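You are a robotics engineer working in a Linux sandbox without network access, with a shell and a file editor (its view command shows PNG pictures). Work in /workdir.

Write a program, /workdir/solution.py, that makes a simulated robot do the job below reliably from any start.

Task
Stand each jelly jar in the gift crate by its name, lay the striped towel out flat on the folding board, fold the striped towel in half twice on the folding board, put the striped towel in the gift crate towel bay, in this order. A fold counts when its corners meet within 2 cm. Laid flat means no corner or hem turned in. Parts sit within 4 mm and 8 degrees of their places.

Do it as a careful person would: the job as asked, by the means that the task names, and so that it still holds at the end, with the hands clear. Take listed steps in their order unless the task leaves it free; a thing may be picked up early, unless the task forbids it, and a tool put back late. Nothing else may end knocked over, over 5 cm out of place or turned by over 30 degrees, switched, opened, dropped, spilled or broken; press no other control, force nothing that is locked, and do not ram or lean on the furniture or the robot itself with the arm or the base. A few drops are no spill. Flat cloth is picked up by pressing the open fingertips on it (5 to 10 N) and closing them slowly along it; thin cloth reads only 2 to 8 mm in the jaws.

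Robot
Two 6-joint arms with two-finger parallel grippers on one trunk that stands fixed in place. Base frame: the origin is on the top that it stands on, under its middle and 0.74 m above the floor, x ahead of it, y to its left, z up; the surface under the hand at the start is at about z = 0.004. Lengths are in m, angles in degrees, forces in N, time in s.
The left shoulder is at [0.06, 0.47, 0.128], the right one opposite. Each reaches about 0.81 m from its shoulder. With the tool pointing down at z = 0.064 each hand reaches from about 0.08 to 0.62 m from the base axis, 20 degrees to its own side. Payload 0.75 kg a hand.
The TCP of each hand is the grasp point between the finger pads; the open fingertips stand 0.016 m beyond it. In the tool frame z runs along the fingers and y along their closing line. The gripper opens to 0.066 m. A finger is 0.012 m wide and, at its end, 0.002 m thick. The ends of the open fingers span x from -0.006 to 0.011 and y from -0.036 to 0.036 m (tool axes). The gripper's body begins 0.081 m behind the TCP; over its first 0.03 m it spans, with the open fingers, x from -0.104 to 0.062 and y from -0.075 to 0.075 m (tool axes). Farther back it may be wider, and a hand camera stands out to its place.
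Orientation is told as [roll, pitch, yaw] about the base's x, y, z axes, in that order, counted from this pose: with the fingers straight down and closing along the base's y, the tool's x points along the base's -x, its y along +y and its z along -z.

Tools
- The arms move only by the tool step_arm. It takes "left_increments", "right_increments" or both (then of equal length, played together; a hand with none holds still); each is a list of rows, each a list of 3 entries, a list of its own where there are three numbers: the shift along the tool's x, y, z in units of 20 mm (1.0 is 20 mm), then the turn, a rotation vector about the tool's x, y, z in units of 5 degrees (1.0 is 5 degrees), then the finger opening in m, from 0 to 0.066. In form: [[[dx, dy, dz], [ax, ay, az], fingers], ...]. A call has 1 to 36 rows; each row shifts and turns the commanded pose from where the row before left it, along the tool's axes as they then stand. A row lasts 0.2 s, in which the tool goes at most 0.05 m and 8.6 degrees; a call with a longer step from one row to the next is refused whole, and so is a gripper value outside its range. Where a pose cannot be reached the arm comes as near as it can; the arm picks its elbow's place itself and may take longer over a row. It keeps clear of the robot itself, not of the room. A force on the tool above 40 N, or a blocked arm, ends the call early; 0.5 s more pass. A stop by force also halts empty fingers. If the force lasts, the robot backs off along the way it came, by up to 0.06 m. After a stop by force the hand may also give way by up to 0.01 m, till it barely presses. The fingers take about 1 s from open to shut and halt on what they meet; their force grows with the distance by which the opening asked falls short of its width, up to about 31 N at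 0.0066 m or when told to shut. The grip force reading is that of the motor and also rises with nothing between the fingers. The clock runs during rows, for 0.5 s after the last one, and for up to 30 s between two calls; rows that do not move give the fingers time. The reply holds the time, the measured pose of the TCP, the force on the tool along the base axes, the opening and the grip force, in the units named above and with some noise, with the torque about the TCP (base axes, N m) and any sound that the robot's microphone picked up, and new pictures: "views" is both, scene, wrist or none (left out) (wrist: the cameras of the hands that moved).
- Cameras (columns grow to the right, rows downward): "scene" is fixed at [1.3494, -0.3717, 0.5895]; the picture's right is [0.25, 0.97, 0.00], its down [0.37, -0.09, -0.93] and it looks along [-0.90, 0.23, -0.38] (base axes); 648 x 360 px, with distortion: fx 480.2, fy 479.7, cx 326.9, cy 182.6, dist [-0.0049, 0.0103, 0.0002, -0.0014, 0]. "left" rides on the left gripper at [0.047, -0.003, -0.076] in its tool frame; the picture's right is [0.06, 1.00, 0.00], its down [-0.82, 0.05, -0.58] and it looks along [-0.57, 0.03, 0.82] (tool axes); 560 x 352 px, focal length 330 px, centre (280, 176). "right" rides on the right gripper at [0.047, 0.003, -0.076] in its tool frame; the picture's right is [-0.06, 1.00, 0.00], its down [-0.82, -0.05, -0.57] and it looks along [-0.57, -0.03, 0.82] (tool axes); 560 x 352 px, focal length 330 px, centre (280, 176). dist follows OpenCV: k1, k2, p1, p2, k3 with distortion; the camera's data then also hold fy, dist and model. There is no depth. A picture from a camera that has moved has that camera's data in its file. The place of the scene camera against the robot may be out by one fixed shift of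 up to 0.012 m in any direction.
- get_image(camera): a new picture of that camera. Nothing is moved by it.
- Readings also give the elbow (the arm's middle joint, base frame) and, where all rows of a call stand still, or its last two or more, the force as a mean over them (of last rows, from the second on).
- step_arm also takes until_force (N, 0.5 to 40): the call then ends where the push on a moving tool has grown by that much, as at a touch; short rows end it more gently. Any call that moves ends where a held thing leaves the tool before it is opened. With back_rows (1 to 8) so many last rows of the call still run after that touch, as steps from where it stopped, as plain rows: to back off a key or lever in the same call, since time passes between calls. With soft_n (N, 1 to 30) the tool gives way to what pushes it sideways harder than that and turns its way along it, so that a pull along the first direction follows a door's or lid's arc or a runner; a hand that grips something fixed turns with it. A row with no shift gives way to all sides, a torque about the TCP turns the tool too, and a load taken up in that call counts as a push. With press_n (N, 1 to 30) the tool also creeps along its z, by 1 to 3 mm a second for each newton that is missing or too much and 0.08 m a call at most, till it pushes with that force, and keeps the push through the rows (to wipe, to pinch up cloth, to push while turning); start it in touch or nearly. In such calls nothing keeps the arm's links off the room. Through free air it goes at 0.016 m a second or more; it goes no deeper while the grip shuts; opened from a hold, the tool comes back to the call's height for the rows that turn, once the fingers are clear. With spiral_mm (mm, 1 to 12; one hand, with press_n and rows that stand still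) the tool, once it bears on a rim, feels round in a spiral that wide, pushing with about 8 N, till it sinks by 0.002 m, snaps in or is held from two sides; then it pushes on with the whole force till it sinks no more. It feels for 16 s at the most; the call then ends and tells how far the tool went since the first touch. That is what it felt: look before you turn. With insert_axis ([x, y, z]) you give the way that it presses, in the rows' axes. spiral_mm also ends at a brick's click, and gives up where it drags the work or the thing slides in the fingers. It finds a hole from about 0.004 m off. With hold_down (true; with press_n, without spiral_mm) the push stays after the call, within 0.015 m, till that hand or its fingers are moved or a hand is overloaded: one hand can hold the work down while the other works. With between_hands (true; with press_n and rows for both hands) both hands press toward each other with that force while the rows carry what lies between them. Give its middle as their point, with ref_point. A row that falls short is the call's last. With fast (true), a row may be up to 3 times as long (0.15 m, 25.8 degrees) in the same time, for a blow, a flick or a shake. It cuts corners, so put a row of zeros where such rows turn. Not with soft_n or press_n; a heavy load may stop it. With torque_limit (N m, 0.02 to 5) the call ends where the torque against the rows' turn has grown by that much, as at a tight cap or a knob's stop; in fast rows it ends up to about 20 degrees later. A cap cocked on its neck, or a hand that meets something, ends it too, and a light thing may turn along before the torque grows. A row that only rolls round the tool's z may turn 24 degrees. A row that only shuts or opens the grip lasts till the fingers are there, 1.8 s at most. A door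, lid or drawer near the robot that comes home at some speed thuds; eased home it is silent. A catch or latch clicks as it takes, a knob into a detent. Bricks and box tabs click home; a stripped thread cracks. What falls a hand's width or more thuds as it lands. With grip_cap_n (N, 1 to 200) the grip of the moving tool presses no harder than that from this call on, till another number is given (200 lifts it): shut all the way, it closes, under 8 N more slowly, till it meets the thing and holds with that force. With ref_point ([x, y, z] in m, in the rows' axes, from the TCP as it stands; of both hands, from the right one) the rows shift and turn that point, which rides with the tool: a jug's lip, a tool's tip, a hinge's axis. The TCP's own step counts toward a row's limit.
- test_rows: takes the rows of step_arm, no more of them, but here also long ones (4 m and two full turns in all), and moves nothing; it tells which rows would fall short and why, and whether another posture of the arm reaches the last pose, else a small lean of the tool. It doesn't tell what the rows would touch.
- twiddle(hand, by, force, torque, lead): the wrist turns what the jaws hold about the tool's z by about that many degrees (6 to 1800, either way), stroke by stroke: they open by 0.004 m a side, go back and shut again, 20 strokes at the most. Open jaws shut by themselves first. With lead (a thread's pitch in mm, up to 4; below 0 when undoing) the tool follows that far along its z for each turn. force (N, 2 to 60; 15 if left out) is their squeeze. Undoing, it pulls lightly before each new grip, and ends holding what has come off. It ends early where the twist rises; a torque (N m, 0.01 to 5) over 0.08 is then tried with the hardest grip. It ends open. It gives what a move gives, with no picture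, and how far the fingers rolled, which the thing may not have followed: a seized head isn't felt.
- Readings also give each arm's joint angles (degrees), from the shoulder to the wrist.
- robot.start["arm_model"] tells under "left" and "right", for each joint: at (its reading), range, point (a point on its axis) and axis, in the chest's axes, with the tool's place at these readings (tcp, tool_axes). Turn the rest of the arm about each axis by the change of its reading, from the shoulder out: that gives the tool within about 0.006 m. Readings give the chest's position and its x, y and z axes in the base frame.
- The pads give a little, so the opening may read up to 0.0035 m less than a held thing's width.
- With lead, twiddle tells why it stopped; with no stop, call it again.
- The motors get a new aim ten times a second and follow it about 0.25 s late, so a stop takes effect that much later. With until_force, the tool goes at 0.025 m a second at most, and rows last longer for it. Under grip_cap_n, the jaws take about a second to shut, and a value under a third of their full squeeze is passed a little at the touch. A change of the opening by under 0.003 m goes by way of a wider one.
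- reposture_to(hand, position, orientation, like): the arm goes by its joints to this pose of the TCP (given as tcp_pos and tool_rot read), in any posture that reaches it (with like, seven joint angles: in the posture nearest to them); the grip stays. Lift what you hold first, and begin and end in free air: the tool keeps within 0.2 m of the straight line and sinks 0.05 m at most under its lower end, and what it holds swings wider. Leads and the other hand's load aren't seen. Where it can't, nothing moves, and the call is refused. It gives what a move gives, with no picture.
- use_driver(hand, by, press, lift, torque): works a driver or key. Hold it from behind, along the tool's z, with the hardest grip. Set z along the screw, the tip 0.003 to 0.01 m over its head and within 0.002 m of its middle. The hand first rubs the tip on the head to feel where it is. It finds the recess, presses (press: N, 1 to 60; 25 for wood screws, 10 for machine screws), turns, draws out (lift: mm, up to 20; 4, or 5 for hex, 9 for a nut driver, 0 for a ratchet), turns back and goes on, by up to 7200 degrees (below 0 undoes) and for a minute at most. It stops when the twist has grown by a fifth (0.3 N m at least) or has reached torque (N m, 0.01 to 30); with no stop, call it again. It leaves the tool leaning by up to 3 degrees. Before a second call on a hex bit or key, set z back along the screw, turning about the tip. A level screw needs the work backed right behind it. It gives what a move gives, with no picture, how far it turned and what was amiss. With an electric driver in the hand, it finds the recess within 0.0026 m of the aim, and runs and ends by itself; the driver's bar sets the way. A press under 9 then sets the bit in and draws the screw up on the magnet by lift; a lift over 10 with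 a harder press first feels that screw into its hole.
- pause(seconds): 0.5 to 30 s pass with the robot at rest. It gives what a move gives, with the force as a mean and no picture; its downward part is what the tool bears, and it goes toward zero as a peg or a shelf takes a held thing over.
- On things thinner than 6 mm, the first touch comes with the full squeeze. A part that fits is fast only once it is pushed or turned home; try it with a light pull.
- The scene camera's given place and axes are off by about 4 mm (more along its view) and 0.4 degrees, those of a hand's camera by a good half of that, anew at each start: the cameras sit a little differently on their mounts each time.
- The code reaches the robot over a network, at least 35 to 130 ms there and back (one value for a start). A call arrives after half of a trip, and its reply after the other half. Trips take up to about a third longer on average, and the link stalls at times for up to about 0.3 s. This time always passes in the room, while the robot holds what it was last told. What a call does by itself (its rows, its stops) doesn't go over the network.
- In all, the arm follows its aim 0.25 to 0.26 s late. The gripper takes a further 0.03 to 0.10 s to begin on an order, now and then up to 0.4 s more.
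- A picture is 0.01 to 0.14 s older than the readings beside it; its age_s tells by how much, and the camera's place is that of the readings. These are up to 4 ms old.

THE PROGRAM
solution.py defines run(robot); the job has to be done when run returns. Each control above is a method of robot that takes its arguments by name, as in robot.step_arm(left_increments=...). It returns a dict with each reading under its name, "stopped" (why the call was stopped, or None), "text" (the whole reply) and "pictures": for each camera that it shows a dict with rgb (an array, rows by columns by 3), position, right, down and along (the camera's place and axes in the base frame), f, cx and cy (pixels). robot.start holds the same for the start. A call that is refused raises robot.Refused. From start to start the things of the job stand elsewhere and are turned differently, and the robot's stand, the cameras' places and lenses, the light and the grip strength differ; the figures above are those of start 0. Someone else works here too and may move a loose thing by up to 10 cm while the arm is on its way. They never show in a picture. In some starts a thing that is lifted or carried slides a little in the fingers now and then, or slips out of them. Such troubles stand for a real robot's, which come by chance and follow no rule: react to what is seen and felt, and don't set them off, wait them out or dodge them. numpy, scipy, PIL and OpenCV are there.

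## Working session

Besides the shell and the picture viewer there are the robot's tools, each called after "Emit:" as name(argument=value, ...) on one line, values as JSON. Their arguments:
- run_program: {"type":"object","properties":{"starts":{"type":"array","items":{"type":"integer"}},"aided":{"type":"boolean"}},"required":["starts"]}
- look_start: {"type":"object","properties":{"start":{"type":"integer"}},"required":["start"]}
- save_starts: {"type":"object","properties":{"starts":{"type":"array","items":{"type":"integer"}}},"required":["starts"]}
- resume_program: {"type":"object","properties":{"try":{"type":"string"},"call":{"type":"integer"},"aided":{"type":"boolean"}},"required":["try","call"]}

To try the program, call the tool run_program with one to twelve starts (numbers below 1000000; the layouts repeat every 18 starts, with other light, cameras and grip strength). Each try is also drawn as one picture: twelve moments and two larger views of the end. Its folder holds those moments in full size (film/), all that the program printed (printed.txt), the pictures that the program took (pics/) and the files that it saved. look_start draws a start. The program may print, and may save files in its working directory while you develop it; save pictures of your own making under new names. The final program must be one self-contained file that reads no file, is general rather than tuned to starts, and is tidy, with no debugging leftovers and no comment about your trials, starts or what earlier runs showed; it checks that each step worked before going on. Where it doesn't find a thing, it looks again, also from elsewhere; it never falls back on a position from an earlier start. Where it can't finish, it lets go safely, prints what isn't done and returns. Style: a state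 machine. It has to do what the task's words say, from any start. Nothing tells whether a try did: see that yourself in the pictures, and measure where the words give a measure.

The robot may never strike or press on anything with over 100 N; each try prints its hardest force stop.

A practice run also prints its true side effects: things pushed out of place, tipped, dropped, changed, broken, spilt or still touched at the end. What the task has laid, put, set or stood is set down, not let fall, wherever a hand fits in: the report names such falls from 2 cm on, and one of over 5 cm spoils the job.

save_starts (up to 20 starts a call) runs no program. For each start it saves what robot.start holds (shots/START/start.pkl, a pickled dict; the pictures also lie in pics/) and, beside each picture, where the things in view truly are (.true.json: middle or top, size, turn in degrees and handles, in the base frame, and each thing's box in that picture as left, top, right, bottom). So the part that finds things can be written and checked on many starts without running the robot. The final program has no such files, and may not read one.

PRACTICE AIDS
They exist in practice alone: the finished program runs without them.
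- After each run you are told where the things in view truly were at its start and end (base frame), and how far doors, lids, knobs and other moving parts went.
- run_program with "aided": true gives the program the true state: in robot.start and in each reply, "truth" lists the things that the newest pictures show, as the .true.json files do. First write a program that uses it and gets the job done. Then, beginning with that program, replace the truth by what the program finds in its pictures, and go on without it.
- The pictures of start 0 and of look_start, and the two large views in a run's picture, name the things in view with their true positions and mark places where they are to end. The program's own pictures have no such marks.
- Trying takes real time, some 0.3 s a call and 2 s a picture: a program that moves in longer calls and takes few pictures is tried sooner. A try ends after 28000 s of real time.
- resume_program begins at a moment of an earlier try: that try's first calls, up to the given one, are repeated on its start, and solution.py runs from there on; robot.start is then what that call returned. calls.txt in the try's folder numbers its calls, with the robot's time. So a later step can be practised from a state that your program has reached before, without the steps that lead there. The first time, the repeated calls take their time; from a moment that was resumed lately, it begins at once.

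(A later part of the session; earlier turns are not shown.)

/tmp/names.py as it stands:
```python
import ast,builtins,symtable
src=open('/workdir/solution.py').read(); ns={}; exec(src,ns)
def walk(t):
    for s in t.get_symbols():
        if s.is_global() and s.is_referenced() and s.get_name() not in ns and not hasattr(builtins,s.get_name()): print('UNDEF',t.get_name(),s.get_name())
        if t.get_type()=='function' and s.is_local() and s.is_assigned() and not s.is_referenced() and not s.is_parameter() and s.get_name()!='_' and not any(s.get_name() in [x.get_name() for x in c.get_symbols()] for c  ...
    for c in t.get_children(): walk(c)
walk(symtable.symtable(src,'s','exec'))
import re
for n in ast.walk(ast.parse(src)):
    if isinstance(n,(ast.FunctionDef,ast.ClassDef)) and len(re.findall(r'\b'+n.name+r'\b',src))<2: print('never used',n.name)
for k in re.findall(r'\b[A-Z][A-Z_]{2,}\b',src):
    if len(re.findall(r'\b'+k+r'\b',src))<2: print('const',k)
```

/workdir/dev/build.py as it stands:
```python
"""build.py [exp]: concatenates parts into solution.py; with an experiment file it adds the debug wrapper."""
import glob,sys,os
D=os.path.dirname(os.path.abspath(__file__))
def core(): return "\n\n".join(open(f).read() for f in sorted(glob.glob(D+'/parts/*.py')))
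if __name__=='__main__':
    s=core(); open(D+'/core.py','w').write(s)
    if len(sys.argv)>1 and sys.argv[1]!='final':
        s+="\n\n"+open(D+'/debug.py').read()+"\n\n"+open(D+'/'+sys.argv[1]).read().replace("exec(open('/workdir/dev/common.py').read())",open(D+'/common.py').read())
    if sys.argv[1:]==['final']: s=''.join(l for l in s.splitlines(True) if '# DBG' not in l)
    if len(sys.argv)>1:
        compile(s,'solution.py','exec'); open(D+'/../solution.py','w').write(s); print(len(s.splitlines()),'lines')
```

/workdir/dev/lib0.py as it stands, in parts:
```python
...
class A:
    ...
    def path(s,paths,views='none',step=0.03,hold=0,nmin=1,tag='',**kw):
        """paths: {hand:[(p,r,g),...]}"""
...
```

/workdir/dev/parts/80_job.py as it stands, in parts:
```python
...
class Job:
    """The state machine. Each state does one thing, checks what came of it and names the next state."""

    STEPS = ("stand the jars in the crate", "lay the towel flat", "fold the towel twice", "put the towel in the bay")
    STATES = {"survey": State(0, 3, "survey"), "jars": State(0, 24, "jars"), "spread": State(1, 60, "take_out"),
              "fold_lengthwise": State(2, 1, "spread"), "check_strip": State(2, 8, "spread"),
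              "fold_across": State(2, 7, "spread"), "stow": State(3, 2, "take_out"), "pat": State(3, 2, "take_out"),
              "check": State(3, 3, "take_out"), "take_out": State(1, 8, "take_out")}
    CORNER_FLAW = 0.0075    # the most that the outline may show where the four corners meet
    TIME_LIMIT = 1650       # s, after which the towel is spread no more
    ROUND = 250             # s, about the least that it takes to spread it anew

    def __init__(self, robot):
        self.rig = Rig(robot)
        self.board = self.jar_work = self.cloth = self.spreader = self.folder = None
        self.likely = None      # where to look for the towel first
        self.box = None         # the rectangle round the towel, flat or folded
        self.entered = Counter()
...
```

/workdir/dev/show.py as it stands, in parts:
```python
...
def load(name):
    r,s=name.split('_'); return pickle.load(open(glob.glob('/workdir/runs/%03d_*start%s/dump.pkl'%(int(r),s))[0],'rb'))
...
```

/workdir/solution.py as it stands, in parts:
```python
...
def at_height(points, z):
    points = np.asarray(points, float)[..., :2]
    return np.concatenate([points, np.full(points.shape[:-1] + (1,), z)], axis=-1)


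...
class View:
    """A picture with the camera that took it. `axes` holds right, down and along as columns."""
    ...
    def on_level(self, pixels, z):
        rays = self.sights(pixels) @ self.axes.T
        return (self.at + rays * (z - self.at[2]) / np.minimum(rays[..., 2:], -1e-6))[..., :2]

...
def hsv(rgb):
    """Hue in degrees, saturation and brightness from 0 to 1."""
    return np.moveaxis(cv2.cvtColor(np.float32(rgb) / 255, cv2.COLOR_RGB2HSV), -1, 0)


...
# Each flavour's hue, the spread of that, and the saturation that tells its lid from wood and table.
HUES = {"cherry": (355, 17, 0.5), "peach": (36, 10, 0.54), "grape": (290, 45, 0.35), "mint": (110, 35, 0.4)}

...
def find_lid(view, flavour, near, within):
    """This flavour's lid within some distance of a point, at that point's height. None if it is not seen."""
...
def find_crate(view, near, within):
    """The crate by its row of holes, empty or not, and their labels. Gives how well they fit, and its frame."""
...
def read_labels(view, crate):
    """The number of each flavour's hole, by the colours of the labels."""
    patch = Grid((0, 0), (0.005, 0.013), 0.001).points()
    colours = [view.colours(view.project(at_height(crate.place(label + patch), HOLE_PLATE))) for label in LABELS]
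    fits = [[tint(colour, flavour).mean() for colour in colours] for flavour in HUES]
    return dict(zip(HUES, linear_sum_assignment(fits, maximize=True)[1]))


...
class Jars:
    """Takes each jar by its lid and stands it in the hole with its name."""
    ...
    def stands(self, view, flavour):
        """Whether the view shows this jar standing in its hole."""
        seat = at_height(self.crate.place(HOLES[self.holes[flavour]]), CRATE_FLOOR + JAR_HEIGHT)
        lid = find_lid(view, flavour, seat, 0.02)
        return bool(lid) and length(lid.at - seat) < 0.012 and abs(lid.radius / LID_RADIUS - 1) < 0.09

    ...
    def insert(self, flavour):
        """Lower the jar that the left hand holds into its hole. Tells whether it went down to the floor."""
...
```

View /tmp/p100.png

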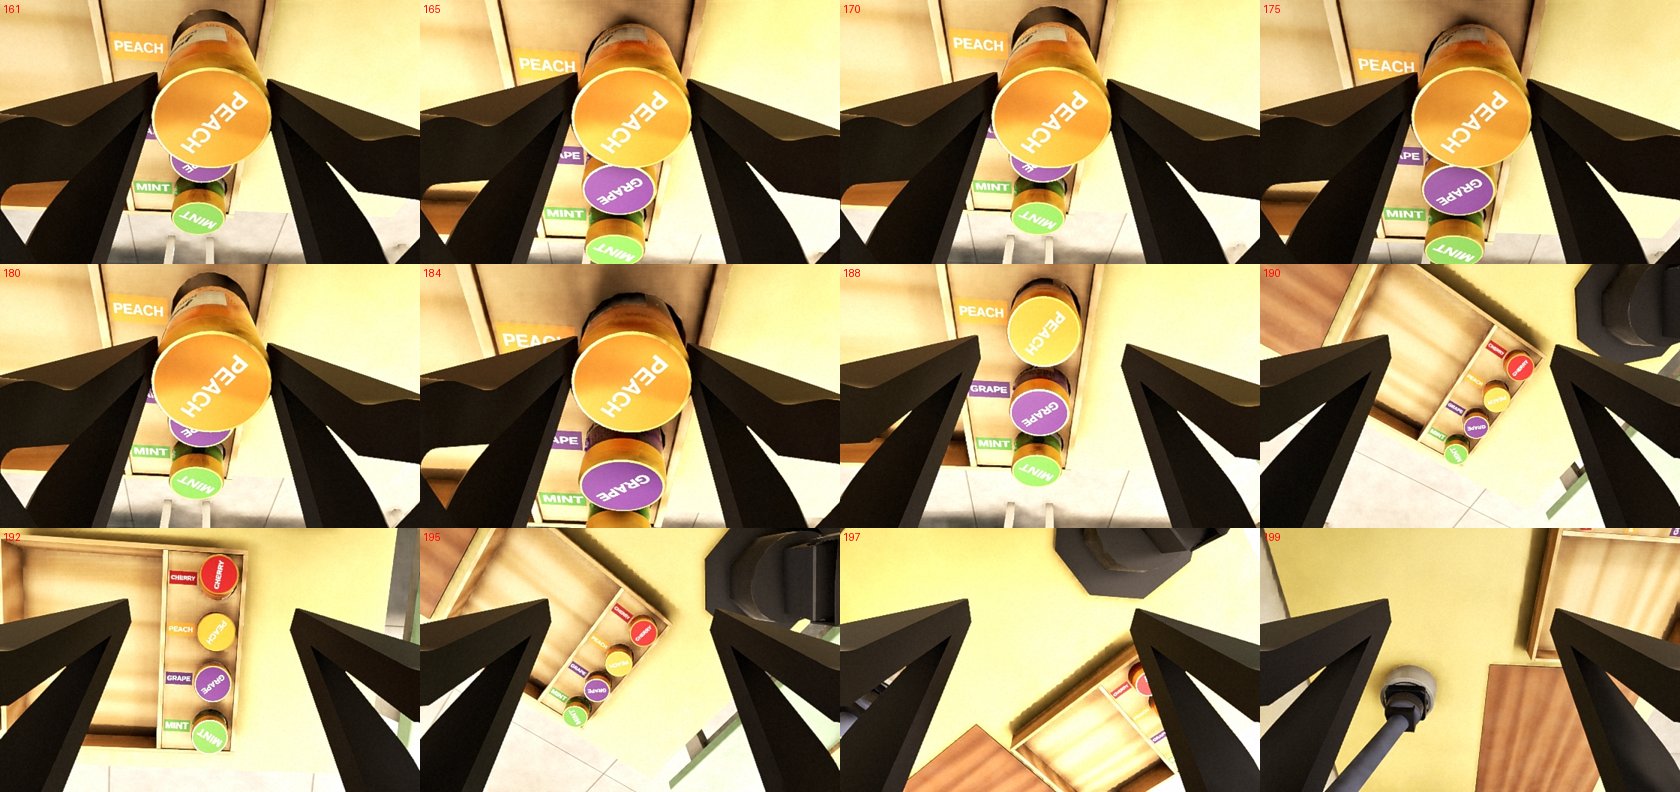

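```bash
cd /workdir; nproc; cat > /tmp/peach.py <<'E'
import sys, json, glob, numpy as np
sys.path.insert(0,'/workdir')
import solution as S
from PIL import Image
from multiprocessing import Pool
import cv2; cv2.setNumThreads(1)
def view(f):
    d=json.load(open(f[:-4]+'.json')); d['rgb']=np.array(Image.open(f).convert('RGB')); return S.View(d)
OLD,NEW=(36,10,0.54),(39,13,0.54)
def job(f):
    v=view(f); out=[]
    try:
        mid=S.at_height(v.on_level(v.middle,S.JAR_HEIGHT),S.JAR_HEIGHT)
        for h in (OLD,NEW):
            S.HUES['peach']=h
            l=S.find_lid(v,'peach',mid,0.2)
            out.append(None if l is None else (tuple(np.round(l.at[:2],3).tolist()),round(l.radius/S.LID_RADIUS,2),round(float(l.support),2)))
    except Exception as e: return f,[repr(e)]*2
    return f,out
if __name__=='__main__':
    for n,px in (('188',(272,70)),('192',(275,130)),('195',(258,176))):
        im=np.array(Image.open(f'runs/078_start100/pics/{n}_left.png').convert('RGB')).astype(np.float32)
        p=im[px[1]-8:px[1]+8,px[0]-8:px[0]+8].reshape(-1,3); p=np.median(p[p[:,2]<=np.median(p[:,2])],axis=0)
        print(n,p,[np.round(x,2) for x in S.hsv(p[None,None])])
    fs=[]
    for s in range(100,112):
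        g=sorted(glob.glob(f'runs/078_start{s}/pics/*_left.png'),key=lambda f:int(f.split('/')[-1][:-9]))
        fs+=[f for f in g if 20<=int(f.split('/')[-1][:-9])<=(230 if s==100 else 165)]
    with Pool(4) as p: r=p.map(job,fs,8)
    print(len(r),'pictures; same:',sum(a==b for _,(a,b) in r),'found old',sum(a is not None for _,(a,b) in r))
    for f,(a,b) in r:
        if a!=b: print(f[9:],a,b)
E
timeout 150 python /tmp/peach.py
```

```text
2
188 [254. 221.  84.] [array([[48.35]], dtype=float32), array([[0.67]], dtype=float32), array([[1.]], dtype=float32)]
192 [254. 219.  73.] [array([[48.4]], dtype=float32), array([[0.71]], dtype=float32), array([[1.]], dtype=float32)]
195 [254. 236. 107.] [array([[52.65]], dtype=float32), array([[0.58]], dtype=float32), array([[1.]], dtype=float32)]
380 pictures; same: 360 found old 240
start100/pics/030_left.png None ((0.058, 0.096), np.float64(1.02), 0.99)
start100/pics/114_left.png ((0.218, 0.25), np.float64(1.02), 0.76) ((0.063, 0.081), np.float64(1.08), 0.95)
start100/pics/128_left.png ((0.417, 0.286), np.float64(0.92), 0.52) ((0.419, 0.322), np.float64(1.0), 0.46)
start100/pics/134_left.png ((0.421, 0.332), np.float64(0.96), 0.45) None
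start100/pics/188_left.png ((0.295, 0.315), np.float64(0.99), 0.51) ((0.314, 0.358), np.float64(1.07), 0.84)
start100/pics/192_left.png ((0.243, 0.287), np.float64(0.81), 0.58) ((0.312, 0.354), np.float64(1.09), 0.91)
start101/pics/105_left.png ((0.423, 0.341), np.float64(0.95), 0.48) None
start102/pics/034_left.png ((0.382, 0.472), np.float64(0.99), 0.66) None
start102/pics/128_left.png ((0.419, 0.416), np.float64(1.0), 0.49) None
start102/pics/158_left.png None ((0.394, 0.402), np.float64(0.93), 0.55)
start102/pics/163_left.png ((0.382, 0.413), np.float64(0.9), 0.54) ((0.382, 0.413), np.float64(0.9), 0.59)
start103/pics/165_left.png None ((0.004, 0.193), np.float64(0.95), 0.56)
start104/pics/037_left.png ((0.161, 0.171), np.float64(0.92), 0.52) ((0.162, 0.171), np.float64(0.94), 0.51)
start104/pics/085_left.png ((0.423, 0.308), np.float64(0.92), 0.46) ((0.423, 0.308), np.float64(0.92), 0.49)
start105/pics/123_left.png None ((0.421, 0.368), np.float64(0.88), 0.47)
start107/pics/034_left.png ((0.142, 0.185), np.float64(0.99), 0.67) ((0.14, 0.186), np.float64(0.92), 0.52)
start108/pics/072_left.png ((0.413, 0.353), np.float64(0.97), 0.51) ((0.413, 0.354), np.float64(0.99), 0.45)
start108/pics/077_left.png ((0.424, 0.362), np.float64(0.95), 0.46) None
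start109/pics/110_left.png ((0.317, 0.403), np.float64(1.1), 0.66) ((0.317, 0.403), np.float64(1.11), 0.65)
start110/pics/150_left.png ((0.415, 0.305), np.float64(0.9), 0.54) ((0.417, 0.259), np.float64(0.89), 0.45)
```

```bash
cd /workdir/dev && cp ../solution.py /tmp/solution_078.py && grep -ln '"peach": (36, 10, 0.54)' parts/* && sed -i 's/"peach": (36, 10, 0.54)/"peach": (39, 13, 0.54)/' parts/*.py && sed -i 's/TIME_LIMIT = 1650 /TIME_LIMIT = 4500 /; s/"spread": State(1, 60, "take_out")/"spread": State(1, 150, "take_out")/' parts/80_job.py && python build.py final && cd .. && diff /tmp/solution_078.py solution.py; python /tmp/names.py; cat > /tmp/st.py <<'E'
import sys, json, glob, numpy as np
sys.path.insert(0,'/workdir')
import solution as S
from PIL import Image
def view(f):
    d=json.load(open(f[:-4]+'.json')); d['rgb']=np.array(Image.open(f).convert('RGB')); return S.View(d)
OLD,NEW=(36,10,0.54),(39,13,0.54)
for h in (OLD,NEW):
    S.HUES['peach']=h
    v=view('runs/078_start100/pics/192_left.png')
    j=S.Jars(None,None)
    fit,j.crate=S.find_crate(v,np.array([0.33,0.31]),0.08)
    j.holes=S.read_labels(v,j.crate)
    print(h,round(float(fit),2),{k:int(x) for k,x in j.holes.items()},{f:bool(j.stands(v,f)) for f in S.HUES}, 'just after letting go:', bool(j.stands(view('runs/078_start100/pics/188_left.png'),'peach')))
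# labels and crate on every start's first close look
for s in range(100,112):
    g=sorted(glob.glob(f'runs/078_start{s}/pics/*_left.png'),key=lambda f:int(f.split('/')[-1][:-9]))
    g=[f for f in g if int(f.split('/')[-1][:-9])>=20][1]
    v=view(g); out=[]
    for h in (OLD,NEW):
        S.HUES['peach']=h
        fit,c=S.find_crate(v,v.on_level(v.middle,0.05)[:2],0.04)
        out.append((round(float(fit),2),np.round(c.centre,3).tolist(),float(c.yaw),[int(x) for x in S.read_labels(v,c).values()]))
    print(s,'same' if out[0][1:]==out[1][1:] else out, out[1][0], flush=True)
E
timeout 100 python /tmp/st.py; for s in 103 111; do tail -3 runs/078_start$s/printed.txt; tail -1 runs/078_start$s/calls.txt | cut -c1-40; done
```

```text
parts/33_crate.py
1920 lines
559c559
< HUES = {"cherry": (355, 17, 0.5), "peach": (36, 10, 0.54), "grape": (290, 45, 0.35), "mint": (110, 35, 0.4)}
---
> HUES = {"cherry": (355, 17, 0.5), "peach": (39, 13, 0.54), "grape": (290, 45, 0.35), "mint": (110, 35, 0.4)}
1752c1752
<     STATES = {"survey": State(0, 3, "survey"), "jars": State(0, 24, "jars"), "spread": State(1, 60, "take_out"),
---
>     STATES = {"survey": State(0, 3, "survey"), "jars": State(0, 24, "jars"), "spread": State(1, 150, "take_out"),
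1757c1757
<     TIME_LIMIT = 1650       # s, after which the towel is spread no more
---
>     TIME_LIMIT = 4500       # s, after which the towel is spread no more
UNDEF top x
unused move first
unused board_edge_points tracks
unused calibrate search
unused find_crate lids
unused find_crate slots
unused read_labels patch
unused read_labels colours
unused read_labels flavour
unused tip stripes
unused pinch_pose most
unused __init__ tips
unused lay path
unused lay y
unused lay ridge
unused draw end
unused fold_lengthwise crease
unused fold_lengthwise ends
unused fold_lengthwise routes
unused fold_lengthwise spots
unused fold_lengthwise yaws
unused fold_lengthwise leans
unused fold_lengthwise poses
unused open_upward upward
const TCP
const INTER_LINEAR
const BORDER_CONSTANT
const INTER_NEAREST
const RETR_EXTERNAL
const CHAIN_APPROX_NONE
(36, 10, 0.54) 0.52 {'cherry': 0, 'peach': 1, 'grape': 2, 'mint': 3} {'cherry': True, 'peach': False, 'grape': True, 'mint': True} just after letting go: False
(39, 13, 0.54) 0.69 {'cherry': 0, 'peach': 1, 'grape': 2, 'mint': 3} {'cherry': True, 'peach': True, 'grape': True, 'mint': True} just after letting go: True
100 same 0.51
101 same 0.6
102 same 0.49
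103 same 0.6
104 same 0.53
105 same 0.67
106 same 0.55
107 same 0.54
108 same 0.57
109 same 0.52
110 same 0.5
111 same 0.51
Starting over with the towel at 545 s: the first fold is uneven (0.134 by 0.360 m)
Starting over with the towel at 1188 s: the first fold is uneven (0.123 by 0.355 m)
922 1533.9 s step_arm
761 1264.1 s step_arm
```

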